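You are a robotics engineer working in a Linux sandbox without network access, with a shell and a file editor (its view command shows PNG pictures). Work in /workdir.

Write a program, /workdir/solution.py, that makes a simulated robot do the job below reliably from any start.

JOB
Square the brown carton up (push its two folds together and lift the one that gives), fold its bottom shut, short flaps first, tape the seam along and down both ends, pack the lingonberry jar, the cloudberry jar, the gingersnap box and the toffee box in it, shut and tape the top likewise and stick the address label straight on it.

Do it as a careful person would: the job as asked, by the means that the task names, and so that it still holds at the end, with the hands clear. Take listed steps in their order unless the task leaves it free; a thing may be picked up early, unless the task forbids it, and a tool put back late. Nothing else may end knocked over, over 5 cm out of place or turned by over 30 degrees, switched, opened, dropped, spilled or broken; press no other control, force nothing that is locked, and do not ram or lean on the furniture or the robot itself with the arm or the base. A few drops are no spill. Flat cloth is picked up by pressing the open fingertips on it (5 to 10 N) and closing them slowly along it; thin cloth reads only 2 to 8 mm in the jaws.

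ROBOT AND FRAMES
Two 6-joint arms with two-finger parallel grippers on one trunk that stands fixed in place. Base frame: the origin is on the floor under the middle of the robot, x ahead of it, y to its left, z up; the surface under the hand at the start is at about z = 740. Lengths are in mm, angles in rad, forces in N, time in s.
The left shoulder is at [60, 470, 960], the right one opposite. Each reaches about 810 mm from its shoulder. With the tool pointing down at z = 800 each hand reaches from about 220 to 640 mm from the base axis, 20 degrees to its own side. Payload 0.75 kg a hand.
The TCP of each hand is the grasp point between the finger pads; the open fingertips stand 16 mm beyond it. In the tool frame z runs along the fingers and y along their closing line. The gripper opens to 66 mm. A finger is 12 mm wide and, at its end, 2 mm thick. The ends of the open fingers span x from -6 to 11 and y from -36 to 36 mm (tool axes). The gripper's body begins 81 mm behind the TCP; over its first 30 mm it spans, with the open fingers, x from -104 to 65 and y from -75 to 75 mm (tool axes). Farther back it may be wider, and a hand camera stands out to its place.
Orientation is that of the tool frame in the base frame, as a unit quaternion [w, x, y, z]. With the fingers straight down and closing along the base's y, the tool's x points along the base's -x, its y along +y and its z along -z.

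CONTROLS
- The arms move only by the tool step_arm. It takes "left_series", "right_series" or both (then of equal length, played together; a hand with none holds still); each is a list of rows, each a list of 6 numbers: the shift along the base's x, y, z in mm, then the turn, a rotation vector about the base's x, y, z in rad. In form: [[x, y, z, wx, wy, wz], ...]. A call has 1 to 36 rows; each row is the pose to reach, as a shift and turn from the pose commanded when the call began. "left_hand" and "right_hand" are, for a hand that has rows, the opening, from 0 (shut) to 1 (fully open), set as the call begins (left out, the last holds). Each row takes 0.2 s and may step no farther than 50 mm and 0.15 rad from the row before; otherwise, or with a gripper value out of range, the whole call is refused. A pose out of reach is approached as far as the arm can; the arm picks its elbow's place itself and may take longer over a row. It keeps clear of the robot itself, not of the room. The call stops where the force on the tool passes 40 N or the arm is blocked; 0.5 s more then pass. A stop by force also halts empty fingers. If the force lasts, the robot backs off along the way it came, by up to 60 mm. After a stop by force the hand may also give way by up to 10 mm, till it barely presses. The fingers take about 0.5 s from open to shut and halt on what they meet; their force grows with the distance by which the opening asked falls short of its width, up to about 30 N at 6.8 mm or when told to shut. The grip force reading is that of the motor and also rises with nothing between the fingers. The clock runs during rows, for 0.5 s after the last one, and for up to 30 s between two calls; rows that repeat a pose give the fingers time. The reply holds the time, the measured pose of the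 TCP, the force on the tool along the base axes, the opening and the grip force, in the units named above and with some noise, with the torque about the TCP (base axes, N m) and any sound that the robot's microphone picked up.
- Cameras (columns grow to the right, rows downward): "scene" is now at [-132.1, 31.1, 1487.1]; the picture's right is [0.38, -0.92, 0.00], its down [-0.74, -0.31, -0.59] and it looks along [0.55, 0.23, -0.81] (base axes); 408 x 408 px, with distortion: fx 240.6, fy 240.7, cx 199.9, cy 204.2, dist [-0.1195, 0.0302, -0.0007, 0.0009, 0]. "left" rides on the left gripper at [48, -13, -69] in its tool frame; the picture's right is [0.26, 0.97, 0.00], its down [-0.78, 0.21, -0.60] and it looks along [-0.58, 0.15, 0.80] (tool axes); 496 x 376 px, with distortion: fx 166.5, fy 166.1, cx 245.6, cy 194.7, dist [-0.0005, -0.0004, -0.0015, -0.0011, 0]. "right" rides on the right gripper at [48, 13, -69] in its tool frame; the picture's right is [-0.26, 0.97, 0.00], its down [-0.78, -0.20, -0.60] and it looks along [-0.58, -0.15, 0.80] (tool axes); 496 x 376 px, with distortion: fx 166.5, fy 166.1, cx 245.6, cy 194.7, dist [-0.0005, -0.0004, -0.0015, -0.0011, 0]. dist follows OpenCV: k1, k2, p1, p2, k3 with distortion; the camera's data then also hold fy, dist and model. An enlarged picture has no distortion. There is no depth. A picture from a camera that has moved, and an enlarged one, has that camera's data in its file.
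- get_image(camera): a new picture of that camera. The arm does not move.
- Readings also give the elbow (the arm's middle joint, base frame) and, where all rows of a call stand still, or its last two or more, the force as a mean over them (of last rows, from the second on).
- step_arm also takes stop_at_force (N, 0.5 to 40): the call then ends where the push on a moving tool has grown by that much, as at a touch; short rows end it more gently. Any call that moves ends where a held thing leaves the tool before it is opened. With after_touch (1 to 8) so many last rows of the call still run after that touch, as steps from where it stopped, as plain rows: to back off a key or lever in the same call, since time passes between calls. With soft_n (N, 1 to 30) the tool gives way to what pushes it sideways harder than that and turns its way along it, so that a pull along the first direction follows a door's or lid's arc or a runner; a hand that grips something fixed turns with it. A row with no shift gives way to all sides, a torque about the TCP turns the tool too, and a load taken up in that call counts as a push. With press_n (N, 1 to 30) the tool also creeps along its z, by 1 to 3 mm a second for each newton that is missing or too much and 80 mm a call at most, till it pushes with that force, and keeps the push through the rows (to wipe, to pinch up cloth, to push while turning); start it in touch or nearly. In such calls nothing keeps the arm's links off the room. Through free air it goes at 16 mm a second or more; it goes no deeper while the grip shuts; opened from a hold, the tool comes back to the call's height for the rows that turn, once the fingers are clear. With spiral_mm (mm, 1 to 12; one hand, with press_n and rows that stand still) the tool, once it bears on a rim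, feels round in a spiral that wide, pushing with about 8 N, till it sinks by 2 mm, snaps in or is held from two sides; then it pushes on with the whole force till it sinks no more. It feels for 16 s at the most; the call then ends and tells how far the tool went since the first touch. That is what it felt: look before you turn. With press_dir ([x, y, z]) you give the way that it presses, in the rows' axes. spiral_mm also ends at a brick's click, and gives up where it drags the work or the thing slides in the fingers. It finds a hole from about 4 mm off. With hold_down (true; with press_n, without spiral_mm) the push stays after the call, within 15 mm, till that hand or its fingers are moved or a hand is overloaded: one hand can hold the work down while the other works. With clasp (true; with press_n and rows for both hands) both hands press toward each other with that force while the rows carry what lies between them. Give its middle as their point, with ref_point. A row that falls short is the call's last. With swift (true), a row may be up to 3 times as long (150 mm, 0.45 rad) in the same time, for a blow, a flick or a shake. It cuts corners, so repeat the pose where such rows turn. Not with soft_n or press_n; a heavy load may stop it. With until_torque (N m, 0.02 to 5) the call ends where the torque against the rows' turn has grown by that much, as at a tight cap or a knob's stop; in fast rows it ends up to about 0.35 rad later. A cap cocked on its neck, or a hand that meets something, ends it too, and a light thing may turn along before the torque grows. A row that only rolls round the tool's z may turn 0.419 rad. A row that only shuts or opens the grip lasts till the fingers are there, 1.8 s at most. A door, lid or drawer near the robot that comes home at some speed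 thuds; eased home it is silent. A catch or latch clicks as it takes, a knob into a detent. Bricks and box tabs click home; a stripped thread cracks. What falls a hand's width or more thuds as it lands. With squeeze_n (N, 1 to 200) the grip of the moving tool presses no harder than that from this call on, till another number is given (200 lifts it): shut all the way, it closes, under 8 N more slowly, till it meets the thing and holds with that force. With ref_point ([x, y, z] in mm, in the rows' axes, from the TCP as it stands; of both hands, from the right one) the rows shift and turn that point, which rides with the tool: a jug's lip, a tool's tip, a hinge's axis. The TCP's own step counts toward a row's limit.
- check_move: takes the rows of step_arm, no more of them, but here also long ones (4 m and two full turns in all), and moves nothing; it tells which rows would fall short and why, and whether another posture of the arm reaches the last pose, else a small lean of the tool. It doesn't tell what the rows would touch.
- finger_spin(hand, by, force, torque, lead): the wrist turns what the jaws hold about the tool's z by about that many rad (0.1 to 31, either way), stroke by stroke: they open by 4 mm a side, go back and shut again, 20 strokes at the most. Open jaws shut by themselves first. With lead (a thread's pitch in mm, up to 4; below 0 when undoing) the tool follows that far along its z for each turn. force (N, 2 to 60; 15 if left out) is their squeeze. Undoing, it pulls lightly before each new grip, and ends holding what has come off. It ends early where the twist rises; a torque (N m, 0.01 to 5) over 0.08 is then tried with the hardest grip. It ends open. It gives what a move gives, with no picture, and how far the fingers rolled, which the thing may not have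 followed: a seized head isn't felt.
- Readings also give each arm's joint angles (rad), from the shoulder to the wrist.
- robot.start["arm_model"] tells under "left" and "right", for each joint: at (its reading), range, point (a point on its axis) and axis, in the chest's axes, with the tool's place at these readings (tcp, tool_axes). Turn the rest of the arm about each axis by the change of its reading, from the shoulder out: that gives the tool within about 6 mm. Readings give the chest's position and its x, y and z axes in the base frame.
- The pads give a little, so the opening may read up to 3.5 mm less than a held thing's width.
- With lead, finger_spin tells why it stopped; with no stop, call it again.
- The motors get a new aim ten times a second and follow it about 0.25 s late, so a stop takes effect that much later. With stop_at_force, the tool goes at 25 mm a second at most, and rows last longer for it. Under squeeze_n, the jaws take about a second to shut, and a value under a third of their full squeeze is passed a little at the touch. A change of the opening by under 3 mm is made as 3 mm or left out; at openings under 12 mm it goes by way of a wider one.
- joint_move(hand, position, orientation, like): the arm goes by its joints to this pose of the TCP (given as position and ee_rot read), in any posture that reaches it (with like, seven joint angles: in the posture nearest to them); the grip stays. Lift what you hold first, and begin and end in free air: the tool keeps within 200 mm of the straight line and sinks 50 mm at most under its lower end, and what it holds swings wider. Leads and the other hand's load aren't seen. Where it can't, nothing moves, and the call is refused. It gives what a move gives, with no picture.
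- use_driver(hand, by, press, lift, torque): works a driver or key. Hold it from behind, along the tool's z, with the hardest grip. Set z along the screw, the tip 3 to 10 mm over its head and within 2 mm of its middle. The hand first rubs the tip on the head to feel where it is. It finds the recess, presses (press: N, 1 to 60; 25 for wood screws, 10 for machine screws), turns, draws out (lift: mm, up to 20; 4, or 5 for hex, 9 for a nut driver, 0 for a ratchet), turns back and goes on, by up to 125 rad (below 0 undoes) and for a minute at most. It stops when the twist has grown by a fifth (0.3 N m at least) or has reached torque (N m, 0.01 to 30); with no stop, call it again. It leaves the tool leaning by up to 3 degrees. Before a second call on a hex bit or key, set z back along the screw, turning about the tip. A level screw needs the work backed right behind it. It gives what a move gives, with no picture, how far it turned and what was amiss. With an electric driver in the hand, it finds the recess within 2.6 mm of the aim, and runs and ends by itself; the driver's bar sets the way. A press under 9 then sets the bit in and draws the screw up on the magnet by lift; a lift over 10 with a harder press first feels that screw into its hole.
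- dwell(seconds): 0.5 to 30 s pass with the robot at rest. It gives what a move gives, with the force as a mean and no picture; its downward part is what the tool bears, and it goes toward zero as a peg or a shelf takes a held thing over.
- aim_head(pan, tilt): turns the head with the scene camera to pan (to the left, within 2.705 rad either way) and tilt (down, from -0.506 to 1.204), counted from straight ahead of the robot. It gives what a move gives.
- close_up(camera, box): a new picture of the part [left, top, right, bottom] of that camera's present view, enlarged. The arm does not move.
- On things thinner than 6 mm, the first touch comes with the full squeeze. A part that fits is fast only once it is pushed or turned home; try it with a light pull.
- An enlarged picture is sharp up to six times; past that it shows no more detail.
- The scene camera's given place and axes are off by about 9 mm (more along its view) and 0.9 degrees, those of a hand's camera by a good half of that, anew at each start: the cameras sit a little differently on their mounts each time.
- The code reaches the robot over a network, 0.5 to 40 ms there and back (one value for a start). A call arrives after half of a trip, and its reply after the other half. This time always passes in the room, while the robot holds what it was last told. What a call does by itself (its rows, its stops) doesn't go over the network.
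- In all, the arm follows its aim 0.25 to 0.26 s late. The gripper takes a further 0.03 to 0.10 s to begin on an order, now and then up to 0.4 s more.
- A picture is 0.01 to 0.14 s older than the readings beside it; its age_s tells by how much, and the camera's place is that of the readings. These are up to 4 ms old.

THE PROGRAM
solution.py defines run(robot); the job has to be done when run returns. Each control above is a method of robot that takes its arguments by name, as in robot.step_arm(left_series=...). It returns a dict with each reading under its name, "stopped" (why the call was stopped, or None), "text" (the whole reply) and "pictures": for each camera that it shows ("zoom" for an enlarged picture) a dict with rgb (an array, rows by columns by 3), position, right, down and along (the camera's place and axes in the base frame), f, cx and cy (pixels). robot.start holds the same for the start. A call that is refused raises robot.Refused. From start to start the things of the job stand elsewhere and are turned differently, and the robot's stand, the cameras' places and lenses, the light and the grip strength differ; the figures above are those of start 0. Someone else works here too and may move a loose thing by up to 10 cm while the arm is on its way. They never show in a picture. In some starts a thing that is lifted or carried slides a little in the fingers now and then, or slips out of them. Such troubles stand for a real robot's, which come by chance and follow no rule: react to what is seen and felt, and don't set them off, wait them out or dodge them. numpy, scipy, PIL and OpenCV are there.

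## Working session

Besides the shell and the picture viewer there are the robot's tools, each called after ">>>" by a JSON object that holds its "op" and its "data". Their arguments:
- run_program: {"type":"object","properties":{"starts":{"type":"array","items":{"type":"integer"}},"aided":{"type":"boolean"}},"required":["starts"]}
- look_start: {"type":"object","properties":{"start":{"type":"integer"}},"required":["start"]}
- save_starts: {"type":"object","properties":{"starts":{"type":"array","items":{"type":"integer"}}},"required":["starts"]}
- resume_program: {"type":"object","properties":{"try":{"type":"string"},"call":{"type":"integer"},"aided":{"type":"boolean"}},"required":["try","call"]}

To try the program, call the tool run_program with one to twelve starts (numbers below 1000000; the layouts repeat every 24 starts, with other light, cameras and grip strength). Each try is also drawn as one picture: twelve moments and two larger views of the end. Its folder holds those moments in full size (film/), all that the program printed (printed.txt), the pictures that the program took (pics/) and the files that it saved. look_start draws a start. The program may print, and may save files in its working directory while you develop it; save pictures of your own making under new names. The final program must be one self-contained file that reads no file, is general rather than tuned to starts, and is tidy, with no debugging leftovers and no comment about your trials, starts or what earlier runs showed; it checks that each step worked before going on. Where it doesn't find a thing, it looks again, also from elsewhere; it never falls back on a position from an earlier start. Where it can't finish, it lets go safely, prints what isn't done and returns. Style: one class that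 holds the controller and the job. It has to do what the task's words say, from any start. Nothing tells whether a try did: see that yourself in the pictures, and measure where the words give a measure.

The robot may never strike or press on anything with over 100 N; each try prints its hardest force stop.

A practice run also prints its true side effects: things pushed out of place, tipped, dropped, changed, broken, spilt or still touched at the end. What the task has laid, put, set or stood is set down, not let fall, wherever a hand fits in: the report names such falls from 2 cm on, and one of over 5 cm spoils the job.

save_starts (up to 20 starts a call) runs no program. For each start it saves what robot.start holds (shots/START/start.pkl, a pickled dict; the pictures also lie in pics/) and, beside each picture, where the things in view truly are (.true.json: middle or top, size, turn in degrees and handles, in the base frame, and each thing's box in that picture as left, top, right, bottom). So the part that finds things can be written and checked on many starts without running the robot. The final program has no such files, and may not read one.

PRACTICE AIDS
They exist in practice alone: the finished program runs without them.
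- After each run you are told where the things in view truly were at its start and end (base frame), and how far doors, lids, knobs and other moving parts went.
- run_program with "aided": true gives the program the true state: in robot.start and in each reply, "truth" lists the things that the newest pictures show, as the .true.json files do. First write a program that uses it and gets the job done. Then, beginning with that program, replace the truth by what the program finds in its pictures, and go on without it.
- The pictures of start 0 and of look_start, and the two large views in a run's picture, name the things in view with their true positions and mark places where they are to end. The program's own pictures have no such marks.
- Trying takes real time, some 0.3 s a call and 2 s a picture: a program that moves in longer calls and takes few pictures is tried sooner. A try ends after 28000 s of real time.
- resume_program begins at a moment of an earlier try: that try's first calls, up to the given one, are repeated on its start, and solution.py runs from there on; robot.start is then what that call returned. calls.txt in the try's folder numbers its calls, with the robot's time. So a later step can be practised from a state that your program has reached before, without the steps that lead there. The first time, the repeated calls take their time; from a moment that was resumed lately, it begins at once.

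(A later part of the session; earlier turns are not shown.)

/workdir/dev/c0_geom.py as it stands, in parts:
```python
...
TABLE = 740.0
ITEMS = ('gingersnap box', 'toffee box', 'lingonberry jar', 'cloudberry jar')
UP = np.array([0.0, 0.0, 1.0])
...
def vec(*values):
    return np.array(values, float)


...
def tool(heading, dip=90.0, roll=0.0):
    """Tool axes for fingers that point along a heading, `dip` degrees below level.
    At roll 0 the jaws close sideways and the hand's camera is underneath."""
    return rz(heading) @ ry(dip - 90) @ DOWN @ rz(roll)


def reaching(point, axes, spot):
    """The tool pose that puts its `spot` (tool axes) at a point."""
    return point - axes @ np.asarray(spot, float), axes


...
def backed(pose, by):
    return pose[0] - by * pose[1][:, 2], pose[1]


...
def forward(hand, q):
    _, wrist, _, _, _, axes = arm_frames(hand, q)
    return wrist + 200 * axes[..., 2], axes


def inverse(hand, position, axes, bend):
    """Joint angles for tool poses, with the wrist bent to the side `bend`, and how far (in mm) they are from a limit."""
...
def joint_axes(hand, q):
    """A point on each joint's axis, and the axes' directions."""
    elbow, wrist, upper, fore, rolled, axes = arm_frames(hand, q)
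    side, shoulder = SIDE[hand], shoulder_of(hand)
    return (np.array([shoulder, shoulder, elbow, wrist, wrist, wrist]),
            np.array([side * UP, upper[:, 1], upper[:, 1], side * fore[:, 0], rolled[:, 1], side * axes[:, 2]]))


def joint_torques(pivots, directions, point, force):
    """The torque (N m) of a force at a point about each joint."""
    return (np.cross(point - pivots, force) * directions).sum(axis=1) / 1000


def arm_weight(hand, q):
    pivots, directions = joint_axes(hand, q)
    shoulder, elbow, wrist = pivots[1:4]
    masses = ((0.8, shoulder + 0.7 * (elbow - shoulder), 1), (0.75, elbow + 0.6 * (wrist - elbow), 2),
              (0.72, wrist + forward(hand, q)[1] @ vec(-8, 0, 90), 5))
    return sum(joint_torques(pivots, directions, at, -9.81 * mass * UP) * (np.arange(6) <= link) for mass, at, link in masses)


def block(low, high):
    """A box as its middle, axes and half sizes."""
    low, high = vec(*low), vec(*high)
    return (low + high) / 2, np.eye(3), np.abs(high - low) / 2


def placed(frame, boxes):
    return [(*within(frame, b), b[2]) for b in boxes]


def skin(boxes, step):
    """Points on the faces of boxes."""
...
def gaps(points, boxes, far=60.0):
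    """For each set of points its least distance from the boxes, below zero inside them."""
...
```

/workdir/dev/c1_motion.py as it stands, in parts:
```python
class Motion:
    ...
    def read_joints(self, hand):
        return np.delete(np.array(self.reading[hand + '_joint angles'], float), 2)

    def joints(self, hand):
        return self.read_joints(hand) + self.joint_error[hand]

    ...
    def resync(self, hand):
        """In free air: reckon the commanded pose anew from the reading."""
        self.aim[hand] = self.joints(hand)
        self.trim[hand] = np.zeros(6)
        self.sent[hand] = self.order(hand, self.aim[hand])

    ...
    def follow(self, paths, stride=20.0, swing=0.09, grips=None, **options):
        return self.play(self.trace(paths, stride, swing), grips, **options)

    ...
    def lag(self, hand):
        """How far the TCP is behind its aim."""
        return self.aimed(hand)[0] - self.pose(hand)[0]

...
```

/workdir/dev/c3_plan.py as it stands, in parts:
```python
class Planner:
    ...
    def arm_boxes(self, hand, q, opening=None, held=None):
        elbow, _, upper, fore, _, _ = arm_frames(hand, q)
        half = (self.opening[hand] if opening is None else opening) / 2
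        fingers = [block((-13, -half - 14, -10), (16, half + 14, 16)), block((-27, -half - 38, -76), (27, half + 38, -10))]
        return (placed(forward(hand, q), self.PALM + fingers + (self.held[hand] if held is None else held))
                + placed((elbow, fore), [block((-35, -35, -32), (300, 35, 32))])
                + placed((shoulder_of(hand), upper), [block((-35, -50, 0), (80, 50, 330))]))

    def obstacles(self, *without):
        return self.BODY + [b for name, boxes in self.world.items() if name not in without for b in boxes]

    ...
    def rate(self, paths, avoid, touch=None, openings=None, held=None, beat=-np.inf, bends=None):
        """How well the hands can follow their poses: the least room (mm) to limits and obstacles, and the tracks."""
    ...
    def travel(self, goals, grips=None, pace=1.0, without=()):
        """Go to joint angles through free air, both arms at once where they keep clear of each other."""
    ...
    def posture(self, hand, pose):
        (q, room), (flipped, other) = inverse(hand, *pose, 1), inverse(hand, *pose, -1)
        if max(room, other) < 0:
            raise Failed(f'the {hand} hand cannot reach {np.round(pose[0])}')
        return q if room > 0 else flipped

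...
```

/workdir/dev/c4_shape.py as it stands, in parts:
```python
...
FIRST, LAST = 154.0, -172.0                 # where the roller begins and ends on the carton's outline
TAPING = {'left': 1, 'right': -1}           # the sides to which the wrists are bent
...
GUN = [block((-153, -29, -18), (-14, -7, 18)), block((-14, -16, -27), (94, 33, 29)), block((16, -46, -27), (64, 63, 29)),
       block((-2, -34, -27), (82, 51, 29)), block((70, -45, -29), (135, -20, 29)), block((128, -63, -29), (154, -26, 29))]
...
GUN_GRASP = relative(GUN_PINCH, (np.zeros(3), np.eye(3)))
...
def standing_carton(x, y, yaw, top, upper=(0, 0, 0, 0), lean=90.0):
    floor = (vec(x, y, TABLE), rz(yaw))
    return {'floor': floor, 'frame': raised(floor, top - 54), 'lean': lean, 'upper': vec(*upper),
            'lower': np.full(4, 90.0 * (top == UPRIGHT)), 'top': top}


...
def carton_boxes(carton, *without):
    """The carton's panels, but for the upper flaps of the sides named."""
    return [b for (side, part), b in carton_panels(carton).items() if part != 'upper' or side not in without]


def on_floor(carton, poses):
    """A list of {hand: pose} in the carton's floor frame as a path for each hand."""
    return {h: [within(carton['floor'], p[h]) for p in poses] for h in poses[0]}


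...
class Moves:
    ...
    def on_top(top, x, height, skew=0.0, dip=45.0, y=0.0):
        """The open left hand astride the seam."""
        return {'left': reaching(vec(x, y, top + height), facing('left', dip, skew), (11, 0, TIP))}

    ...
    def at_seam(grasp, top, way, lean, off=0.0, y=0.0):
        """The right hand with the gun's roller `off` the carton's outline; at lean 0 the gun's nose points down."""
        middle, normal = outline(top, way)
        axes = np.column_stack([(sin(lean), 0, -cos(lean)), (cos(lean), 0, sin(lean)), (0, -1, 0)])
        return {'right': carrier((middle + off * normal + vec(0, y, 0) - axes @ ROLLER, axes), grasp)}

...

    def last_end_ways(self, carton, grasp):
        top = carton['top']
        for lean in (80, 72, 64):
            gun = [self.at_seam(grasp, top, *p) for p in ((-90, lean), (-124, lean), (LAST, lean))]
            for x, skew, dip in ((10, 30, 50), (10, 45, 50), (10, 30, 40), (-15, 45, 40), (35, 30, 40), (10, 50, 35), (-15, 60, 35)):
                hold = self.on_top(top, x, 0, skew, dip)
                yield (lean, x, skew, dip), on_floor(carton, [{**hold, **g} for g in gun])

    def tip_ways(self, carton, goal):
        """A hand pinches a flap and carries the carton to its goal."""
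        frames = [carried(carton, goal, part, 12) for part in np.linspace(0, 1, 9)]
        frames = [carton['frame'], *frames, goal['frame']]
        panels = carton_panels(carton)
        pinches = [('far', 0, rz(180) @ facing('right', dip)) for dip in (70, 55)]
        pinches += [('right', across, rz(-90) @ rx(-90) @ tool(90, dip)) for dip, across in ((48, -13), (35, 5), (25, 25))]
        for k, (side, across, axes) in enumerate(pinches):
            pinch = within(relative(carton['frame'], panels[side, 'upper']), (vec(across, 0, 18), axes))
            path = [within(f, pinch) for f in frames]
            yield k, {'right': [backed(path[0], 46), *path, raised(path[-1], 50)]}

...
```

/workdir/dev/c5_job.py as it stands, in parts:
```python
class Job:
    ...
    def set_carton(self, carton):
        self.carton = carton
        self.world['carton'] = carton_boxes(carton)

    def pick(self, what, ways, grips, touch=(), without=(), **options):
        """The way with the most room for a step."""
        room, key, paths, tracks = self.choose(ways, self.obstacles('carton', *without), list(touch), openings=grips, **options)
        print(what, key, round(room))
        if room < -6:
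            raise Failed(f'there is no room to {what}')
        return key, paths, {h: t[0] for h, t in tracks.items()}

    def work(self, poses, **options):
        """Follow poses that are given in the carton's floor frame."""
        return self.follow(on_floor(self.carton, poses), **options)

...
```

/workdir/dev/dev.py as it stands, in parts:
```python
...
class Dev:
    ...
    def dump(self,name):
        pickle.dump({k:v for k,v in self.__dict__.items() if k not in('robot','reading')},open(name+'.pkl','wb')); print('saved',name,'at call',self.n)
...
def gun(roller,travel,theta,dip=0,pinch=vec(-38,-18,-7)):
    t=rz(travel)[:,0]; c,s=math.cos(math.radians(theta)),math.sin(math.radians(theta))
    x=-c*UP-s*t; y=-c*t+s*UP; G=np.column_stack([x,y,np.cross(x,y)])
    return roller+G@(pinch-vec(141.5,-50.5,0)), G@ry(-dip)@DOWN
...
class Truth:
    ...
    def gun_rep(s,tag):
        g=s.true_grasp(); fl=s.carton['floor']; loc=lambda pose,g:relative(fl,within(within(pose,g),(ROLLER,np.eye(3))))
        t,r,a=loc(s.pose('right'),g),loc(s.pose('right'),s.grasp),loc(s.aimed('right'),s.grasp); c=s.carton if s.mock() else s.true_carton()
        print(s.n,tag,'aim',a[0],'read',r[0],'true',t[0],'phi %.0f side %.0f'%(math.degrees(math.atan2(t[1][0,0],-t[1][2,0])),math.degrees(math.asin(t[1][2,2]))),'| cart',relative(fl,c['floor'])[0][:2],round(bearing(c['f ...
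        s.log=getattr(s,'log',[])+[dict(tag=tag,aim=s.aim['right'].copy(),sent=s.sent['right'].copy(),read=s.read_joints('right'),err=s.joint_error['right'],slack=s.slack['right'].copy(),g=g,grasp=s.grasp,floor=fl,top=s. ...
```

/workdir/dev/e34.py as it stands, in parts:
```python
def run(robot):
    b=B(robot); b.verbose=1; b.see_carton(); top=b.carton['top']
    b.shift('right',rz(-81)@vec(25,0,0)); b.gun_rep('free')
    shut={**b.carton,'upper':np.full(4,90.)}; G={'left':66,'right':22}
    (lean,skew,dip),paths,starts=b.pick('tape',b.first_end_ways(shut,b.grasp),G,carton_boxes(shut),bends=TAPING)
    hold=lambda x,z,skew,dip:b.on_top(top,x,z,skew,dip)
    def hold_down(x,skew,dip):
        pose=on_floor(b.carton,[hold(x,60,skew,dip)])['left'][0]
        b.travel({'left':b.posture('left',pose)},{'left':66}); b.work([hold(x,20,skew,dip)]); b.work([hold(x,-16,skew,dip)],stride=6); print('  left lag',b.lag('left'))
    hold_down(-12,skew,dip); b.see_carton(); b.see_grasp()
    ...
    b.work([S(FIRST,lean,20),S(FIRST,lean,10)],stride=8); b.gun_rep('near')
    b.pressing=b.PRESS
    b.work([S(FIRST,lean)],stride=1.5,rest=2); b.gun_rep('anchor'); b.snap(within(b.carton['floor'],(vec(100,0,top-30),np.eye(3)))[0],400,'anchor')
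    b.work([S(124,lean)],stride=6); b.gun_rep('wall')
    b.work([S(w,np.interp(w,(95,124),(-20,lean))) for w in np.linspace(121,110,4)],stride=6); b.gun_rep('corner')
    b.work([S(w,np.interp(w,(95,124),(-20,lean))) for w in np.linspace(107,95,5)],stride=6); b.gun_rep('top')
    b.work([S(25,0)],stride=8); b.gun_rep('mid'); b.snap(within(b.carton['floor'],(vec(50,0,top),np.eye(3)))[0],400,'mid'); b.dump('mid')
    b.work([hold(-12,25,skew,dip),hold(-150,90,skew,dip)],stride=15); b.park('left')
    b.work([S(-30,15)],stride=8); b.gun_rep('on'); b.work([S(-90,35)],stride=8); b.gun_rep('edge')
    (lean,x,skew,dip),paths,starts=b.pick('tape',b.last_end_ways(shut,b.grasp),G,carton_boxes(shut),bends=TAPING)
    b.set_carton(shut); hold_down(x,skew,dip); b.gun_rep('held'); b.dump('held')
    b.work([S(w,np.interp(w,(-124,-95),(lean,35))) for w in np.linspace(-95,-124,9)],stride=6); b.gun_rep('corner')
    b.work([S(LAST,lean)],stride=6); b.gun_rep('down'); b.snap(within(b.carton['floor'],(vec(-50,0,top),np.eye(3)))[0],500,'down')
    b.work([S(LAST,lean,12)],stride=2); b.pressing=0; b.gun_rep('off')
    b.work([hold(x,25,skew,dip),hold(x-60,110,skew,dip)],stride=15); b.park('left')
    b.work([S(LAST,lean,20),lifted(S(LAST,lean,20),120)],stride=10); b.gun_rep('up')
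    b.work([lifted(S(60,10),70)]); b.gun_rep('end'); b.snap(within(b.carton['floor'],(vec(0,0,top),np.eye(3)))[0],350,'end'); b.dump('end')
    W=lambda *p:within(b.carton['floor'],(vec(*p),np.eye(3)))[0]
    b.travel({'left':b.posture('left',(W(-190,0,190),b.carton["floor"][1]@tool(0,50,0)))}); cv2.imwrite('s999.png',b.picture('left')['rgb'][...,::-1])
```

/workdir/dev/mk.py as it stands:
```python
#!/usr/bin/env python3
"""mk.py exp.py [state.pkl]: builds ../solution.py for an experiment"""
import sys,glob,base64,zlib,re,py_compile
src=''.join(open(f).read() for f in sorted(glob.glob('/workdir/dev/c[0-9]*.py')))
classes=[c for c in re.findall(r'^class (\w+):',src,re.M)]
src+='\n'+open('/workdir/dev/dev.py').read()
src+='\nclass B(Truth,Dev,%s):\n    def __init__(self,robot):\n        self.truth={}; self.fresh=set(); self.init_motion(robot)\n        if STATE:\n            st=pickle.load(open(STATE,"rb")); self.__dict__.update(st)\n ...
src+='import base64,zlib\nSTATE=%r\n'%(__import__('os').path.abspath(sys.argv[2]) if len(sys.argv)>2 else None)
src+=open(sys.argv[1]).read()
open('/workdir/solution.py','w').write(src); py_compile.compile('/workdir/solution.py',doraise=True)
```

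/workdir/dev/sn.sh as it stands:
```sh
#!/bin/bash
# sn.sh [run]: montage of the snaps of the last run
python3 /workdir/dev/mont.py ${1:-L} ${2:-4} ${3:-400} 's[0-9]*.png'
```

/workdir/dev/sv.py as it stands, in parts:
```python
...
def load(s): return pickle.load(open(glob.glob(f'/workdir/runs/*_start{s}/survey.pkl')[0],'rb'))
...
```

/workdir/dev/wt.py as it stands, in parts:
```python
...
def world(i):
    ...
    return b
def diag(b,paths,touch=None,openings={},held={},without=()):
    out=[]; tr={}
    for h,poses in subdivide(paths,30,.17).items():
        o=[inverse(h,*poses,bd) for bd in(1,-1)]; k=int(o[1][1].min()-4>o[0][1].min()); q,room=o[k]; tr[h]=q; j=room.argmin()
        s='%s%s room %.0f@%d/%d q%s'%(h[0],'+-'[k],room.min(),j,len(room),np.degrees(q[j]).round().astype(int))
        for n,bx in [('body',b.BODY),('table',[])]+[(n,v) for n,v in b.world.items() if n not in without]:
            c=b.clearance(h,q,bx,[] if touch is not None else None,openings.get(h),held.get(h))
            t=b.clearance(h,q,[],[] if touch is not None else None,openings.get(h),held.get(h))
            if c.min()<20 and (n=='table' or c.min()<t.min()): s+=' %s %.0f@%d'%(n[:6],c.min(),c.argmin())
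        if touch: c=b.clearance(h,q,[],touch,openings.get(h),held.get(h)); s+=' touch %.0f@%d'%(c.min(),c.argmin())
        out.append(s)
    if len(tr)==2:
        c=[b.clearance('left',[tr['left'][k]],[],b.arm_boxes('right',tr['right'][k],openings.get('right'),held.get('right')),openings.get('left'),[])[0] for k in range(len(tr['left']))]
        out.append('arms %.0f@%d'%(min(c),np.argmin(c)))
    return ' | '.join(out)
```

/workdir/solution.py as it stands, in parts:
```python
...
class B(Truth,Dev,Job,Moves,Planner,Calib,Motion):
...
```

```bash
cd /workdir/dev; cat > p4.py <<'E'
from wt import *
b=world(8); gun={'held': {'right': placed(GUN_GRASP, GUN)}, 'openings': {'left': 66, 'right': 22}}
for top,l in((175,(378,-134,-81)),(175,(370,-120,-65)),(175,(370,-80,-55)),(108,(400,-150,-75)),(108,(400,-130,-62)),(108,(420,-100,-55))):
  c=standing_carton(*l,top,(90,)*4)
  for w0 in(-90,):
    for lean in(80,68):
      res=[]
      for x in(-50,-15,20):
       for y in(0,25,48):
        for skew in(-45,-30,-15,0,20):
          for dip in(40,52):
            hold=b.on_top(top,x,0,skew,dip,y); p=on_floor(c,[{**hold,**b.at_seam(GUN_GRASP,top,w,lean)} for w in(w0,-127,LAST)])
            pl={'left':p['left']}; r=b.rate(pl,b.obstacles('gun',*(ITEMS if top==108 else ())),carton_boxes(c),openings={'left':40})[0]
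            if r>5:
                d=diag(b,p,carton_boxes(c),without=('gun',),held=gun['held'],openings={'left':40,'right':22}); a=int(d.split('arms ')[1].split('@')[0]); res.append((min(a,round(r)),x,y,skew,dip))
      res=sorted(res)[::-1]
      print(top,l,lean,re.sub(r'q\[.*?\]|touch.*','',d.split('|')[1]),res[:3],[r for r in res if r[2]==25][:1],[r for r in res if r[2]==0][:1])
E
python3 p4.py
```

```text
175 (378, -134, -81) 80  r+ room -11@4/5   [(-2, 20, 0, 20, 52), (-6, -15, 48, -15, 40), (-9, 20, 0, 20, 40)] [(-10, 20, 25, 20, 40)] [(-2, 20, 0, 20, 52)]
175 (378, -134, -81) 68  r+ room 14@4/5   [(-9, -15, 48, 0, 52), (-10, -15, 48, -15, 40), (-11, -15, 25, -15, 40)] [(-11, -15, 25, -15, 40)] [(-12, -15, 0, -30, 40)]
175 (370, -120, -65) 80  r+ room 35@4/5  body 9@4  [(18, -15, 48, -45, 40), (11, 20, 48, -15, 40), (7, 20, 48, -15, 52)] [(5, 20, 25, -30, 40)] [(2, 20, 0, 0, 52)]
175 (370, -120, -65) 68  r+ room 52@4/5   [(10, 20, 48, -15, 40), (8, -15, 48, -45, 40), (5, 20, 48, -30, 40)] [(4, 20, 25, -30, 40)] [(-4, 20, 0, -30, 40)]
175 (370, -80, -55) 80  r+ room 41@4/5  body 9@4  [(22, 20, 48, -45, 40), (21, 20, 48, -30, 52), (20, 20, 25, -45, 52)] [(20, 20, 25, -45, 52)] [(19, 20, 0, -45, 52)]
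175 (370, -80, -55) 68  r+ room 58@4/5   [(22, 20, 48, -30, 52), (21, 20, 48, -45, 40), (20, 20, 25, -45, 52)] [(20, 20, 25, -45, 52)] [(19, 20, 0, -45, 52)]
108 (400, -150, -75) 80  r+ room -1@4/5  body -14@4 lingon 12@4  [(-6, -15, 48, -15, 40), (-9, 20, 0, 20, 40), (-9, -15, 48, 20, 52)] [(-10, 20, 25, 20, 40)] [(-9, 20, 0, 20, 40)]
108 (400, -150, -75) 68  r+ room 20@4/5  body 16@4  [(-9, -15, 48, 0, 52), (-10, 20, 0, 20, 40), (-10, -15, 48, -15, 40)] [(-11, -15, 25, -15, 40)] [(-10, 20, 0, 20, 40)]
108 (400, -130, -62) 80  r+ room 22@4/5  body -22@3  [(11, 20, 48, -15, 40), (9, -15, 48, -45, 40), (7, -15, 48, -15, 52)] [(5, 20, 25, -30, 40)] [(2, 20, 0, 0, 52)]
108 (400, -130, -62) 68  r+ room 40@4/5  body -9@4  [(10, 20, 48, -15, 40), (8, -15, 48, -45, 40), (5, 20, 48, -30, 40)] [(5, 20, 25, -30, 40)] [(-4, 20, 0, -30, 40)]
108 (420, -100, -55) 80  r+ room 25@4/5  body -30@4 lingon 19@4  [(18, -15, 48, -45, 40), (15, 20, 48, -15, 52), (14, -15, 48, -45, 52)] [(8, 20, 25, -30, 52)] [(4, 20, 0, -45, 40)]
108 (420, -100, -55) 68  r+ room 43@4/5  body -9@4  [(15, 20, 48, -15, 52), (10, 20, 48, -15, 40), (8, 20, 25, -30, 52)] [(8, 20, 25, -30, 52)] [(4, 20, 0, -45, 40)]
```

```bash
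cd /workdir/dev; cat > p5.py <<'E'
from wt import *
b=world(8); held=placed(GUN_GRASP, GUN)
names=['rail','motor','cam','neck','wrist','tips','fingers']+['g%d'%i for i in range(6)]+['fore','upper']
top=175; c=standing_carton(378,-134,-81,top,(90,)*4)
for x,y,skew,dip in((20,0,20,52),(-15,48,-15,40),(20,0,0,52),(-25,0,0,60),(50,0,10,40)):
  for w,lean in((-90,72),(-126,72),(LAST,72)):
    p=on_floor(c,[{**b.on_top(top,x,0,skew,dip,y),**b.at_seam(GUN_GRASP,top,w,lean)}])
    ql,rl=inverse('left',*p['left'][0],1); qr,rr=inverse('right',*p['right'][0],-1)
    L=b.arm_boxes('left',ql,40,[]); R=b.arm_boxes('right',qr,22,held); ln=names[:7]+names[-2:]
    d=sorted((round(gaps(skin([l],10)[None],[r])[0]),ln[i],names[j]) for i,l in enumerate(L) for j,r in enumerate(R))
    print((x,y,skew,dip),w,round(rl),d[:4])
E
python3 p5.py
```

```text
(20, 0, 20, 52) -90 8 [(-12, 'fore', 'rail'), (-9, 'fore', 'motor'), (-7, 'fore', 'fingers'), (-5, 'fore', 'g2')]
(20, 0, 20, 52) -126 8 [(-11, 'fore', 'rail'), (6, 'fore', 'motor'), (9, 'fore', 'fingers'), (10, 'fore', 'g2')]
(20, 0, 20, 52) -172.0 8 [(26, 'fore', 'rail'), (42, 'cam', 'g1'), (48, 'cam', 'g3'), (50, 'upper', 'motor')]
(-15, 48, -15, 40) -90 22 [(-8, 'fingers', 'g5'), (-7, 'fingers', 'g4'), (-7, 'fore', 'g1'), (-6, 'fore', 'fingers')]
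(-15, 48, -15, 40) -126 22 [(-6, 'fore', 'g3'), (-1, 'fore', 'g2'), (0, 'fore', 'fingers'), (6, 'fore', 'g1')]
(-15, 48, -15, 40) -172.0 22 [(15, 'rail', 'g3'), (20, 'neck', 'g2'), (20, 'neck', 'g3'), (21, 'cam', 'g1')]
(20, 0, 0, 52) -90 0 [(-20, 'fore', 'motor'), (-16, 'fore', 'fingers'), (-14, 'fore', 'g2'), (-11, 'fore', 'g3')]
(20, 0, 0, 52) -126 0 [(-12, 'fore', 'rail'), (-10, 'fore', 'motor'), (-2, 'fore', 'fingers'), (-2, 'upper', 'motor')]
(20, 0, 0, 52) -172.0 0 [(12, 'fore', 'rail'), (32, 'fore', 'motor'), (32, 'upper', 'motor'), (42, 'fore', 'fingers')]
(-25, 0, 0, 60) -90 14 [(-11, 'fore', 'rail'), (-3, 'cam', 'g1'), (-3, 'cam', 'g4'), (0, 'wrist', 'g3')]
(-25, 0, 0, 60) -126 14 [(-1, 'fore', 'rail'), (14, 'cam', 'g1'), (21, 'fore', 'g2'), (22, 'cam', 'g4')]
(-25, 0, 0, 60) -172.0 14 [(15, 'cam', 'g3'), (20, 'cam', 'g1'), (30, 'cam', 'g2'), (44, 'fore', 'rail')]
(50, 0, 10, 40) -90 17 [(-21, 'fore', 'g2'), (-20, 'fore', 'g3'), (-18, 'fore', 'fingers'), (-12, 'fore', 'rail')]
(50, 0, 10, 40) -126 17 [(-12, 'fore', 'rail'), (-10, 'fore', 'g2'), (-4, 'fore', 'g3'), (0, 'fore', 'fingers')]
(50, 0, 10, 40) -172.0 17 [(18, 'fore', 'rail'), (30, 'fore', 'g2'), (38, 'fore', 'g3'), (45, 'fore', 'fingers')]
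```

```bash
cd /workdir/dev; python3 - <<'E'
s=open('c4_shape.py').read()
i=s.index("    def last_end_ways"); j=s.index("    def tip_ways")
s=s[:i]+'''    def last_end_ways(self, carton, grasp):
        top = carton['top']
        for begin in (-126, -142, -158):
            for lean in (82, 72, 62):
                gun = [self.at_seam(grasp, top, way, lean) for way in (begin, LAST)]
                for hold in ((20, 0, 20, 50), (-20, 0, 0, 58), (10, 0, 35, 40), (20, 0, -40, 50), (15, 0, -15, 45)):
                    yield (begin, lean, hold), on_floor(carton, [{**self.on_top(top, *hold), **g} for g in gun])

'''+s[j:]
open('c4_shape.py','w').write(s)
s=open('e34.py').read()
i=s.index("    b.work([S(-30,15)]"); j=s.index("    b.work([S(LAST,lean)],stride=6)")
s=s[:i]+'''    (begin,lean,(x,_,skew,dip)),paths,starts=b.pick('tape',b.last_end_ways(shut,b.grasp),G,carton_boxes(shut),bends=TAPING,enough=16)
    b.work([S(-30,10)],stride=8); b.gun_rep('on'); b.work([S(-96,25)],stride=8); b.gun_rep('edge'); b.dump('edge')
    b.work([S(-97,25,10)],stride=2); b.pressing=0
    b.work([S(w,np.interp(w,(-124,-97),(lean,25)),10) for w in np.linspace(-97,-124,7)]+[S(begin,lean,10)],stride=8); b.gun_rep('hover')
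    b.set_carton(shut); hold_down(x,skew,dip); b.gun_rep('held'); b.dump('held'); b.pressing=b.PRESS
    b.work([S(begin,lean)],stride=1.5,rest=2); b.gun_rep('press')
'''+s[j:]
open('e34.py','w').write(s.replace('b.verbose=1; ',''))
E
python3 mk.py e34.py ready49.pkl && python3 mock.py 8 v 2>&1 | grep -v "aim"
```

```text
Traceback (most recent call last):
  File "/workdir/dev/mock.py", line 47, in <module>
    with contextlib.redirect_stdout(o): g['run'](m)
                                        ~~~~~~~~^^^
  File "/workdir/solution.py", line 1237, in run
    b.set_carton(shut); hold_down(x,skew,dip); b.gun_rep('held'); b.dump('held'); b.pressing=b.PRESS
                        ~~~~~~~~~^^^^^^^^^^^^
  File "/workdir/solution.py", line 1222, in hold_down
    b.travel({'left':b.posture('left',pose)},{'left':66}); b.work([hold(x,20,skew,dip)]); b.work([hold(x,-16,skew,dip)],stride=6); print('  left lag',b.lag('left'))
                     ~~~~~~~~~^^^^^^^^^^^^^
  File "/workdir/solution.py", line 742, in posture
    raise Failed(f'the {hand} hand cannot reach {np.round(pose[0])}')
<run_path>.Failed: the left hand cannot reach [ 381. -152.  994.]
im [ 25.  -0. 187.] read [ 26.   -6.  177.1] true [ 26.   -6.  177.1] phi 1 side 2 | cart [0. 0.] -81 90 [45.6 49. ]
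saved mid at call 127
tape (-158, 62, (20, 0, 20, 50)) 14
saved edge at call 133
```

```bash
cd /workdir/dev; python3 - <<'E'
s=open('e34.py').read()
s=s.replace("""    def hold_down(x,skew,dip):
        pose=on_floor(b.carton,[hold(x,60,skew,dip)])['left'][0]""","""    def hold_down(x,skew,dip,z=60):
        pose=backed(on_floor(b.carton,[hold(x,z,skew,dip)])['left'][0],25*(z<60))""").replace("b.work([hold(x,20,skew,dip)]);","b.work([hold(x,z/3,skew,dip)]);").replace("b.set_carton(shut); hold_down(x,skew,dip)","b.set_carton(shut); hold_down(x,skew,dip,15)").replace("b.work([hold(x,25,skew,dip),hold(x-60,110,skew,dip)],stride=15)","b.work([hold(x,10,skew,dip),hold(x-40,60,skew,dip)],stride=15)")
open('e34.py','w').write(s)
E
python3 mk.py e34.py ready49.pkl && python3 mock.py 8 v 2>&1 | grep -v "aim"
```

```text
tape (-72, 0, 45) 23
  left lag [ 1.3  0.8 -4.8]
112  grasp: roller [179.5  32.5  -4. ] turn [0. 0. 0.] q [-12.  26. 153. -21. -91.  72.] w 65.9
saved mid at call 127
tape (-158, 62, (20, 0, 20, 50)) 14
saved edge at call 133
  left lag [ 0.2  0.4 -5.9]
saved held at call 140
saved end at call 154
 mock ok, 78 s
```

>>> {"op": "resume_program", "data": {"try": "049_start8", "call": 104, "aided": true}}

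```text
start 8: the program crashed; ended at 281 s after 44 calls; force stops 1, the hardest at 40 N; side effects: parcel front bottom is still touched; parcel gun is still touched; picture: runs/050_start8/film.png
truly, at the start (base frame, mm): brown carton middle [442.0, -133.0, 742.0], turned -89.0 degrees; lingonberry jar middle [321.0, 153.0, 781.0], turned 87.0 degrees; brown carton inside top [398.0, -134.0, 813.0], turned -89.0 degrees; cloudberry jar middle [327.0, 263.0, 781.0], turned 87.0 degrees; gingersnap box middle [408.0, 148.0, 768.0], turned 87.0 degrees; toffee box middle [414.0, 258.0, 765.0], turned 87.0 degrees; address label middle [518.0, 76.0, 815.0], turned -84.0 degrees; preserve board middle [366.0, 206.0, 744.0], turned 87.0 degrees; label feeder middle [544.0, 79.0, 777.0], turned -84.0 degrees; brown carton left bottom flap middle [360.0, -105.0, 748.0], turned to 0.0 degrees (shut 90.0, open 0.0); brown carton front bottom flap middle [356.0, -135.0, 742.0], turned to 0.0 degrees (shut 90.0, open 0.0); brown carton back bottom flap middle [359.0, -275.0, 751.0], turned to 0.0 degrees (shut 90.0, open 0.0); brown carton left wall middle [442.0, -103.0, 748.0], turned to 2.0 degrees (shut 90.0, open 0.0); brown carton back wall middle [445.0, -273.0, 751.0], turned to 178.0 degrees (shut 90.0, open 0.0); brown carton left top flap middle [524.0, -102.0, 748.0], turned to 0.0 degrees (shut 90.0, open 0.0); brown carton front top flap middle [529.0, -132.0, 742.0], turned to 0.0 degrees (shut 90.0, open 0.0)
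truly, at the end (base frame, mm): brown carton middle [267.0, 87.0, 888.0], turned -72.0 degrees; cloudberry jar middle [327.0, 265.0, 781.0], turned 87.0 degrees; toffee box middle [415.0, 272.0, 765.0], turned 83.0 degrees; brown carton right bottom flap middle [340.0, 104.0, 968.0], turned to 93.6 degrees (shut 90.0, open 0.0); blue tape gun middle [356.0, 85.0, 1039.0], turned -71.0 degrees; brown carton right wall middle [354.0, 49.0, 972.0], turned to 87.7 degrees (shut 90.0, open 0.0); brown carton back bottom flap middle [364.0, 171.0, 929.0], turned to 55.0 degrees (shut 90.0, open 0.0); brown carton front bottom flap middle [281.0, 151.0, 927.0], turned to 55.5 degrees (shut 90.0, open 0.0); brown carton back wall middle [406.0, 121.0, 888.0], turned to 92.3 degrees (shut 90.0, open 0.0); brown carton left bottom flap middle [315.0, 176.0, 859.0], turned to 92.6 degrees (shut 90.0, open 0.0); brown carton right top flap middle [370.0, -16.0, 925.0], turned to 1.5 degrees (shut 90.0, open 0.0); brown carton back top flap middle [423.0, 52.0, 840.0], turned to 1.5 degrees (shut 90.0, open 0.0); brown carton left wall middle [320.0, 159.0, 804.0], turned to 87.7 degrees (shut 90.0, open 0.0); brown carton front top flap middle [283.0, 18.0, 840.0], turned to -0.7 degrees (shut 90.0, open 0.0); brown carton left top flap middle [336.0, 92.0, 760.0], turned to 3.5 degrees (shut 90.0, open 0.0); preserve board middle [366.0, 208.0, 744.0], turned 87.0 degrees
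truly, parts that move: brown carton left bottom flap turns from 90 (shut) to 0 (open) degrees: 0 at the start, 0 to 156.1 on the way, 92.6 at the end; brown carton front bottom flap turns from 90 (shut) to 0 (open) degrees: 0 at the start, 0 to 88 on the way, 55.5 at the end; brown carton back bottom flap turns from 90 (shut) to 0 (open) degrees: 0 at the start, -1.7 to 88.1 on the way, 55 at the end; brown carton left wall turns from 90 (shut) to 0 (open) degrees: 2 at the start, 2 to 92.6 on the way, 87.7 at the end; brown carton back wall turns from 90 (shut) to 0 (open) degrees: 178 at the start, 87.4 to 178 on the way, 92.3 at the end; brown carton left top flap turns from 90 (shut) to 0 (open) degrees: 0 at the start, 0 to 5.1 on the way, 3.5 at the end; brown carton front top flap turns from 90 (shut) to 0 (open) degrees: 0 at the start, -0.7 to 2.1 on the way, -0.7 at the end; brown carton right wall turns from 90 (shut) to 0 (open) degrees: 86.4 at the start, 86.2 to 92.6 on the way, 87.7 at the end
  2.9 158.5] phi 11 side 1 | cart [-140.6   -5.5] -80 90 [51.3 51.3]
132 edge aim [-96.  -0. 187.] read [-83.2  -5.5 168.8] true [-70.8  10.2 166.5] phi 31 side 1 | cart [-203.5   -4.3] -83 92 [51.3 51.2]
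saved edge at call 132
135 hover aim [-124.5    0.   152.2] read [-112.6    8.9  198.9] true [-98.9  25.5 208.2] phi 69 side -5 | cart [-236.6   -6.1] -77 91 [57.1 51.1]
  >> 138 the left forearm leant on something, up to 10 N
  left lag [ -7.5  -0.4 -16.7]
139 held aim [-124.7   -1.   152.2] read [-115.4    5.7  194. ] true [-98.9  32.1 209. ] phi 71 side -6 | cart [-238.8   -6. ] -76 92 [57.  51.1]
saved held at call 139
  >> 140 right hand out of reach, approached as far as the arm can: row 1 (row 1: the arm would meet the other arm; short by 21.0 mm and 0.035 rad)
  >> 140 the left forearm leant on something, up to 10 N
141 press aim [-114.5   -0.   152.2] read [-115.6    5.8  193.7] true [-99.1  33.7 209.1] phi 71 side -7 | cart [-239.   -6.] -76 92 [56.8 51.1]
STOP 142 stopped in row 5 (right hand): the force on the tool passed its limit at 40 N (the readings are from after the stop) (hand on the other arm); the commanded pose is now the measured one
  >> 142 the right wrist leant on something, up to 7 N
143 down aim [-115.8    7.3  194.7] read [-115.8    7.3  194.7] true [-100.    33.5  206.8] phi 69 side -8 | cart [-239.9   -5.1] -75 92 [57.1 51.1]
146 off aim [-126.5    0.   122.2] read [-117.8    7.4  190.6] true [-101.7   38.9  204.8] phi 69 side -8 | cart [-241.2   -5.2] -74 92 [55.6 51. ]
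Traceback (most recent call last):
  File "solution.py", line 1242, in run
    b.work([S(LAST,lean,20),lifted(S(LAST,lean,20),120)],stride=10); b.gun_rep('up')
    ~~~~~~^^^^^^^^^^^^^^^^^^^^^^^^^^^^^^^^^^^^^^^^^^^^^^^^^^^^^^^^^
  File "solution.py", line 1018, in work
    return self.follow(on_floor(self.carton, poses), **options)
           ~~~~~~~~~~~^^^^^^^^^^^^^^^^^^^^^^^^^^^^^^^^^^^^^^^^^
  File "solution.py", line 388, in follow
    return self.play(self.trace(paths, stride, swing), grips, **options)
                     ~~~~~~~~~~^^^^^^^^^^^^^^^^^^^^^^
  File "solution.py", line 383, in trace
    raise Failed(f'the {hand} hand cannot reach {np.round(paths[hand][-1][0])}')
<run_path>.Failed: the right hand cannot reach [ 348.  152. 1098.]
```

```bash
cd /workdir/dev; ./sn.sh L 3 450
```

```text
(1350, 450) 3
```

View /workdir/pics/m.png

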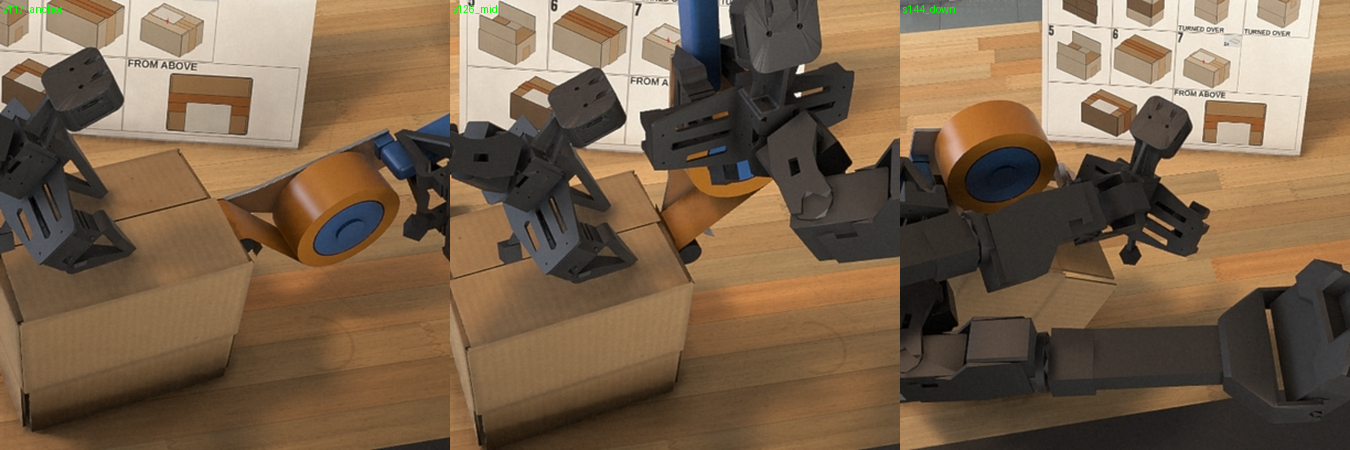

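```bash
cd /workdir/runs/050_start8; head -22 printed.txt | cut -c1-200; python3 - <<'E'
import pickle,numpy as np
np.set_printoptions(precision=1,suppress=True,linewidth=170)
for l in pickle.load(open('edge.pkl','rb'))['log']: print(l['tag'],'ff',(l['sent']+l['err']-l['aim'])*1000,'defl',(l['read']-l['sent'])*1000,l['floor'][1].T@l['F'],l['T'])
E
```

```text
105 209s carton [ 378.7 -133.9] -81 tilt 90 lean 90.7 [45.6 94.  49.  92.9]
107 free aim [157.2  -3.1 130.1] read [156.8  -1.3 130. ] true [156.9  -2.1 129.3] phi -71 side -1 | cart [0. 0.] -81 90 [45.6 49. ]
tape (-72, 0, 45) 23
  left lag [ -1.5   3.9 -19.9]
111 217s carton [ 377.7 -133.9] -81 tilt 90 lean 90.7 [82.1 94.  82.9 92.9]
112  grasp: roller [189.1  29.8 -10. ] turn [ 0.  -1.4 -0.2] q [-11.  27. 153. -21. -90.  71.] w 21.6
114 near aim [124.5  -0.  140.2] read [126.1   2.  140.7] true [125.6   3.1 139.8] phi -72 side -1 | cart [0. 0.] -81 90 [83.  83.8]
  >> 115 heard: rip
116 anchor aim [114.5  -0.  140.2] read [107.5  -6.6 141.1] true [107.1  -4.4 140.2] phi -72 side -1 | cart [-9.5 -0.9] -81 90 [84.4 84.8]
  >> 118 heard: rip
119 wall aim [114.5   0.  170.2] read [107.9  -6.8 165.4] true [107.   -6.8 164.2] phi -71 side -0 | cart [-9.5 -0.9] -81 90 [85.1 85.4]
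121 corner aim [108.9  -0.  182.6] read [107.1 -14.4 158.1] true [106.2 -12.9 155.8] phi -45 side 4 | cart [-9.5 -0.9] -81 90 [86.2 86.4]
123 top aim [ 95.  -0. 187.] read [107.2 -14.  157.4] true [106.2 -11.9 153.9] phi -16 side 4 | cart [-9.5 -0.9] -81 90 [87.1 87.2]
  >> 124 heard: rip, rip
125 mid aim [ 25.  -0. 187.] read [ 43.   -8.9 163.6] true [ 57.9  -2.5 158. ] phi 8 side 3 | cart [-57.9  -0.8] -79 90 [88.  88.1]
saved mid at call 126
tape (-142, 62, (10, 0, 35, 40)) 11
  >> 129 heard: snap
130 on aim [-30.  -0. 187.] read [-27.1 -10.5 164.2] true [-25.7   2.9 158.5] phi 11 side 1 | cart [-140.6   -5.5] -80 90 [51.3 51.3]
132 edge aim [-96.  -0. 187.] read [-83.2  -5.5 168.8] true [-70.8  10.2 166.5] phi 31 side 1 | cart [-203.5   -4.3] -83 92 [51.3 51.2]
saved edge at call 132
135 hover aim [-124.5    0.   152.2] read [-112.6    8.9  198.9] true [-98.9  25.5 208.2] phi 69 side -5 | cart [-236.6   -6.1] -77 91 [57.1 51.1]
ready ff [  2.2  -4.9 -11.1   2.7 -24.4   9.2] defl [ 0.7  8.6  5.7 -1.  17.7 -7. ] [-1.6 -4.3  7.6] [-0.24, 0.34, -0.04]
free ff [ -2.2  -7.3 -10.9  -3.  -17.9  15.6] defl [  9.6  14.4   8.7  15.2   8.3 -15.6] [-3.3 -6.9 -1.1] [-0.31, -0.39, -0.11]
near ff [  2.2 -31.5   3.5   3.4 -23.8  11.1] defl [ -6.   35.8  -8.8  -4.1  16.7 -12.1] [  4.1   6.3 -12.9] [-0.36, 0.31, 0.07]
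anchor ff [ 13.9 -31.1   5.7 -51.3 -24.2  24.5] defl [-13.4  35.7  -8.7  13.9  15.2 -22. ] [  7.2   4.7 -16.1] [-0.42, -0.28, 0.02]
wall ff [ 13.9 -29.4   4.4 -51.6 -18.9  28.6] defl [-13.4  48.6  -7.4  14.8   0.2 -34.7] [  6.1   6.4 -19.5] [-0.51, -0.41, -0.1]
corner ff [ 10.1 -15.3  -4.4 -30.   24.5 -16.4] defl [-3.3 35.1 15.2  0.5 13.4 -5. ] [  2.4   1.2 -17.7] [-0.12, -0.37, 0.07]
top ff [  2.2  11.2   3.2  -4.1  24.8 -45.7] defl [-9.7 12.5 19.9  0.2 10.7 -6.7] [ 7.4 -8.3 -4.6] [-0.2, 0.19, 0.32]
mid ff [  2.2   9.    1.5  20.3  16.1 -20.9] defl [-16.3   9.3  20.8  11.9   5.2 -32.8] [14.6 -6.5 -5.7] [-0.59, 0.0, 0.41]
on ff [ 2.2  6.9  0.  28.6 13.  -7.4] defl [-5.8 13.2 18.  11.   7.6 10.1] [12.6 -6.2 -5.2] [0.01, 0.1, 0.34]
edge ff [ 2.2  3.9 -2.2 36.8  8.  12.9] defl [-14.9  10.3  17.8   6.9  -0.9 -42.4] [21.1 -5.9 -2.6] [-0.78, -0.09, 0.23]
```

```bash
cd /workdir/dev; cat > t4.py <<'E'
import pickle,sys
from c0_geom import *
np.set_printoptions(precision=2,suppress=True,linewidth=170)
L=pickle.load(open(sys.argv[1],'rb'))['log']; D=[];T=[];W=[]
for l in L:
    q=l['read']; piv,d=joint_axes('right',q); p,R=forward('right',q)
    T.append(joint_torques(piv,d,p,np.array(l['F']))+d@np.array(l['T'])); D.append((q-l['sent'])*1000); W.append(arm_weight('right',q))
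D,T,W=map(np.array,(D,T,W))
for j in range(6):
    A=np.column_stack([T[:,j],W[:,j],np.ones(len(T))]) if j in(1,2) else np.column_stack([T[:,j],np.ones(len(T))])
    x=np.linalg.lstsq(A,D[:,j],rcond=None)[0]; print(j,x,'res',A@x-D[:,j],'\n    tau',T[:,j])
E
python3 t4.py ../runs/050_start8/edge.pkl
```

```text
0 [ 3.58 -0.07] res [ 0.24 -7.77  1.85  4.19  5.56  0.19  3.08  2.3  -3.88 -5.77] 
    tau [ 0.28  0.52 -1.14 -2.54 -2.16 -0.85 -1.83 -3.89 -2.67 -5.75]
1 [4.61 0.9  7.42] res [-7.68 -0.87 -2.51  0.78 -6.65  4.07  1.73  6.53  2.53  2.07] 
    tau [-2.25  0.48  4.79  5.48  6.75  6.38  0.99  1.05  0.77 -0.35]
2 [ 1.83  5.13 -7.83] res [-10.15  -9.63   6.09   6.58   9.32   1.82  -2.48  -1.48  -0.62   0.53] 
    tau [0.28 2.11 0.74 1.16 2.06 6.05 4.39 5.49 4.3  4.42]
3 [3.19 4.2 ] res [  4.49 -12.32  10.32  -5.32  -7.07   4.69   6.76  -2.39  -0.93   1.77] 
    tau [-0.21 -0.43  0.64  1.38  1.09  0.3   0.88  1.67  1.85  1.39]
4 [1.02 8.9 ] res [-9.93  0.5  -4.92 -3.28 12.27 -1.38 -1.42  2.25 -0.09  5.99] 
    tau [-1.13 -0.09  2.86  2.95  3.52  3.1   0.38 -1.46 -1.37 -3.76]
5 [66.62  8.18] res [ 1.01  1.74 -2.   -0.03  6.13  1.47  0.42 -1.64 -3.78 -3.31] 
    tau [-0.21 -0.33 -0.33 -0.45 -0.55 -0.18 -0.22 -0.64 -0.03 -0.81]
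```

```bash
cd /workdir/dev; cat > e35.py <<'E'
def run(robot):
    b=B(robot); h='right'; P=vec(400,-400,TABLE)
    b.world={'t':[block((0,0,0),(1,1,1))]}
    P=vec(260,-400,TABLE) if 0 else vec(520,-330,TABLE)
    for hd,dip in((110,45),(20,50)):
        R=tool(hd,dip); A=lambda z,d=vec(0,0,0):reaching(P+z*UP+d,R,(11,0,16))
        b.travel({h:b.posture(h,A(80))},{h:0}); b.follow({h:[A(8)]}); b.follow({h:[A(2)]},stride=3); d0=b.read_joints(h)-b.sent[h]
        def rep(tag):
            q=b.read_joints(h); piv,d=joint_axes(h,q); F=np.array(b.reading[h+'_ft_force'])
            print(hd,tag,'defl',(q-b.sent[h]-d0)*1000,'lag',b.lag(h),'F',F,'T',np.array(b.reading[h+'_wrist_torque'])*10)
        piv,d=joint_axes(h,b.joints(h)); print('levers',[joint_torques(piv,d,P,100*e) for e in np.eye(3)])
        rep(0)
        for z in(-8,-16,-24,-32,-40,-50):
            ok=b.follow({h:[A(z)]},stride=4,rest=4); rep(z)
            if not ok or b.reading[h+'_ft_force'][2]>27: break
        if ok and hd==20:
            for s in(10,20,-10,-20):
                b.follow({h:[A(z,vec(0,s,0))]},stride=4,rest=4); rep('y%d'%s)
        b.follow({h:[A(60)]},stride=10); b.resync(h)
E
python3 mk.py e35.py folded49.pkl && python3 mock.py 8
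```

```text
T [-0.3  0.  -0.1]
110 -8 defl [0. 0. 0. 0. 0. 0.] lag [-6.   0.7 -5.4] F [ 0.3 -0.6  1.2] T [-0.3  0.  -0.1]
110 -16 defl [ 0.  0. -0.  0.  0.  0.] lag [-6.1  0.7 -5.4] F [ 0.3 -0.6  1.2] T [-0.3  0.  -0.1]
110 -24 defl [ 0.  0.  0.  0. -0. -0.] lag [-6.2  0.7 -5.4] F [ 0.3 -0.6  1.2] T [-0.3  0.  -0.1]
110 -32 defl [ 0.  0.  0.  0. -0. -0.] lag [-6.3  0.7 -5.4] F [ 0.3 -0.6  1.2] T [-0.3  0.  -0.1]
110 -40 defl [-0.  0.  0.  0.  0. -0.] lag [-6.4  0.7 -5.3] F [ 0.3 -0.6  1.2] T [-0.3  0.  -0.1]
110 -50 defl [ 0.  0.  0.  0.  0. -0.] lag [-6.5  0.7 -5.3] F [ 0.3 -0.6  1.2] T [-0.3  0.  -0.1]
Traceback (most recent call last):
  File "/workdir/dev/mock.py", line 47, in <module>
    with contextlib.redirect_stdout(o): g['run'](m)
                                        ~~~~~~~~^^^
  File "/workdir/solution.py", line 1220, in run
    b.travel({h:b.posture(h,A(80))},{h:0}); b.follow({h:[A(8)]}); b.follow({h:[A(2)]},stride=3); d0=b.read_joints(h)-b.sent[h]
                ~~~~~~~~~^^^^^^^^^
  File "/workdir/solution.py", line 742, in posture
    raise Failed(f'the {hand} hand cannot reach {np.round(pose[0])}')
<run_path>.Failed: the right hand cannot reach [ 518. -331.  839.]
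```

>>> {"op": "resume_program", "data": {"try": "049_start8", "call": 89, "aided": true}}

```text
start 8: the program crashed; ended at 182 s after 6 calls; force stops 1, the hardest at 40 N; side effects: none; picture: runs/051_start8/film.png
truly, at the start (base frame, mm): brown carton middle [442.0, -133.0, 742.0], turned -89.0 degrees; lingonberry jar middle [321.0, 153.0, 781.0], turned 87.0 degrees; brown carton inside top [398.0, -134.0, 813.0], turned -89.0 degrees; cloudberry jar middle [327.0, 263.0, 781.0], turned 87.0 degrees; gingersnap box middle [408.0, 148.0, 768.0], turned 87.0 degrees; toffee box middle [414.0, 258.0, 765.0], turned 87.0 degrees; address label middle [518.0, 76.0, 815.0], turned -84.0 degrees; preserve board middle [366.0, 206.0, 744.0], turned 87.0 degrees; label feeder middle [544.0, 79.0, 777.0], turned -84.0 degrees; brown carton left bottom flap middle [360.0, -105.0, 748.0], turned to 0.0 degrees (shut 90.0, open 0.0); brown carton front bottom flap middle [356.0, -135.0, 742.0], turned to 0.0 degrees (shut 90.0, open 0.0); brown carton back bottom flap middle [359.0, -275.0, 751.0], turned to 0.0 degrees (shut 90.0, open 0.0); brown carton left wall middle [442.0, -103.0, 748.0], turned to 2.0 degrees (shut 90.0, open 0.0); brown carton back wall middle [445.0, -273.0, 751.0], turned to 178.0 degrees (shut 90.0, open 0.0); brown carton left top flap middle [524.0, -102.0, 748.0], turned to 0.0 degrees (shut 90.0, open 0.0); brown carton front top flap middle [529.0, -132.0, 742.0], turned to 0.0 degrees (shut 90.0, open 0.0)
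truly, at the end (base frame, mm): brown carton middle [308.0, -146.0, 861.0], turned -81.0 degrees; lingonberry jar middle [321.0, 153.0, 781.0], turned 87.0 degrees; cloudberry jar middle [327.0, 263.0, 781.0], turned 87.0 degrees; gingersnap box middle [408.0, 148.0, 768.0], turned 87.0 degrees; toffee box middle [414.0, 258.0, 765.0], turned 87.0 degrees; address label middle [518.0, 76.0, 815.0], turned -84.0 degrees; brown carton right top flap middle [394.0, -235.0, 779.0], turned to -0.0 degrees (shut 90.0, open 0.0); brown carton right bottom flap middle [388.0, -200.0, 906.0], turned to 94.0 degrees (shut 90.0, open 0.0); blue tape gun middle [425.0, -547.0, 769.0], turned -11.0 degrees; brown carton back wall middle [449.0, -123.0, 861.0], turned to 89.3 degrees (shut 90.0, open 0.0); brown carton back top flap middle [448.0, -123.0, 775.0], turned to 2.0 degrees (shut 90.0, open 0.0); parcel leaflet middle [754.0, -229.0, 873.0], turned -105.0 degrees; brown carton back bottom flap middle [423.0, -127.0, 936.0], turned to 49.0 degrees (shut 90.0, open 0.0); brown carton front top flap middle [308.0, -146.0, 775.0], turned to 0.1 degrees (shut 90.0, open 0.0); brown carton front bottom flap middle [333.0, -142.0, 937.0], turned to 45.6 degrees (shut 90.0, open 0.0); brown carton left bottom flap middle [369.0, -69.0, 906.0], turned to 92.9 degrees (shut 90.0, open 0.0)
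truly, parts that move: brown carton left bottom flap turns from 90 (shut) to 0 (open) degrees: 0 at the start, 0 to 156.1 on the way, 92.9 at the end; brown carton front bottom flap turns from 90 (shut) to 0 (open) degrees: 0 at the start, 0 to 81.9 on the way, 45.6 at the end; brown carton back bottom flap turns from 90 (shut) to 0 (open) degrees: 0 at the start, -1.7 to 86.8 on the way, 49 at the end; brown carton left wall turns from 90 (shut) to 0 (open) degrees: 2 at the start, 2 to 92.3 on the way, 90.7 at the end; brown carton back wall turns from 90 (shut) to 0 (open) degrees: 178 at the start, 87.7 to 178 on the way, 89.3 at the end; brown carton left top flap turns from 90 (shut) to 0 (open) degrees: 0 at the start, 0 to 0 on the way, 0 at the end; brown carton front top flap turns from 90 (shut) to 0 (open) degrees: 0 at the start, 0 to 2.1 on the way, 0.1 at the end; brown carton right wall turns from 90 (shut) to 0 (open) degrees: 86.4 at the start, 86.2 to 92.3 on the way, 90.7 at the end
levers [array([-14. , -22. , -35. ,   8.4, -19.1,  -1.1]), array([46. , -0.2, -0.3, 15.8,  4.2, -0.4]), array([  0. , -46.1, -18.4,  10.6,   9.4,  -0. ])]
110 0 defl [0. 0. 0. 0. 0. 0.] lag [-0.1  0.4  1. ] F [-13.9   0.    5.8] T [0.3 2.4 1.8]
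110 -8 defl [ -2.  -16.    0.5   1.   13.2   6.1] lag [-1.3  0.6 -7.6] F [-23.1  -1.9  18.5] T [-3.  -0.4 -1.2]
STOP 94 stopped in row 4 (right hand): the force on the tool passed its limit at 40 N (the readings are from after the stop); the commanded pose is now the measured one
110 -16 defl [ -3.3 -11.3  -3.8   9.8  -5.9  -9.7] lag [0. 0. 0.] F [ 5.2 -0.7  1.3] T [-1.5 -0.3  0. ]
Traceback (most recent call last):
  File "solution.py", line 1220, in run
    b.travel({h:b.posture(h,A(80))},{h:0}); b.follow({h:[A(8)]}); b.follow({h:[A(2)]},stride=3); d0=b.read_joints(h)-b.sent[h]
                ~~~~~~~~~^^^^^^^^^
  File "solution.py", line 742, in posture
    raise Failed(f'the {hand} hand cannot reach {np.round(pose[0])}')
<run_path>.Failed: the right hand cannot reach [ 518. -331.  839.]
```

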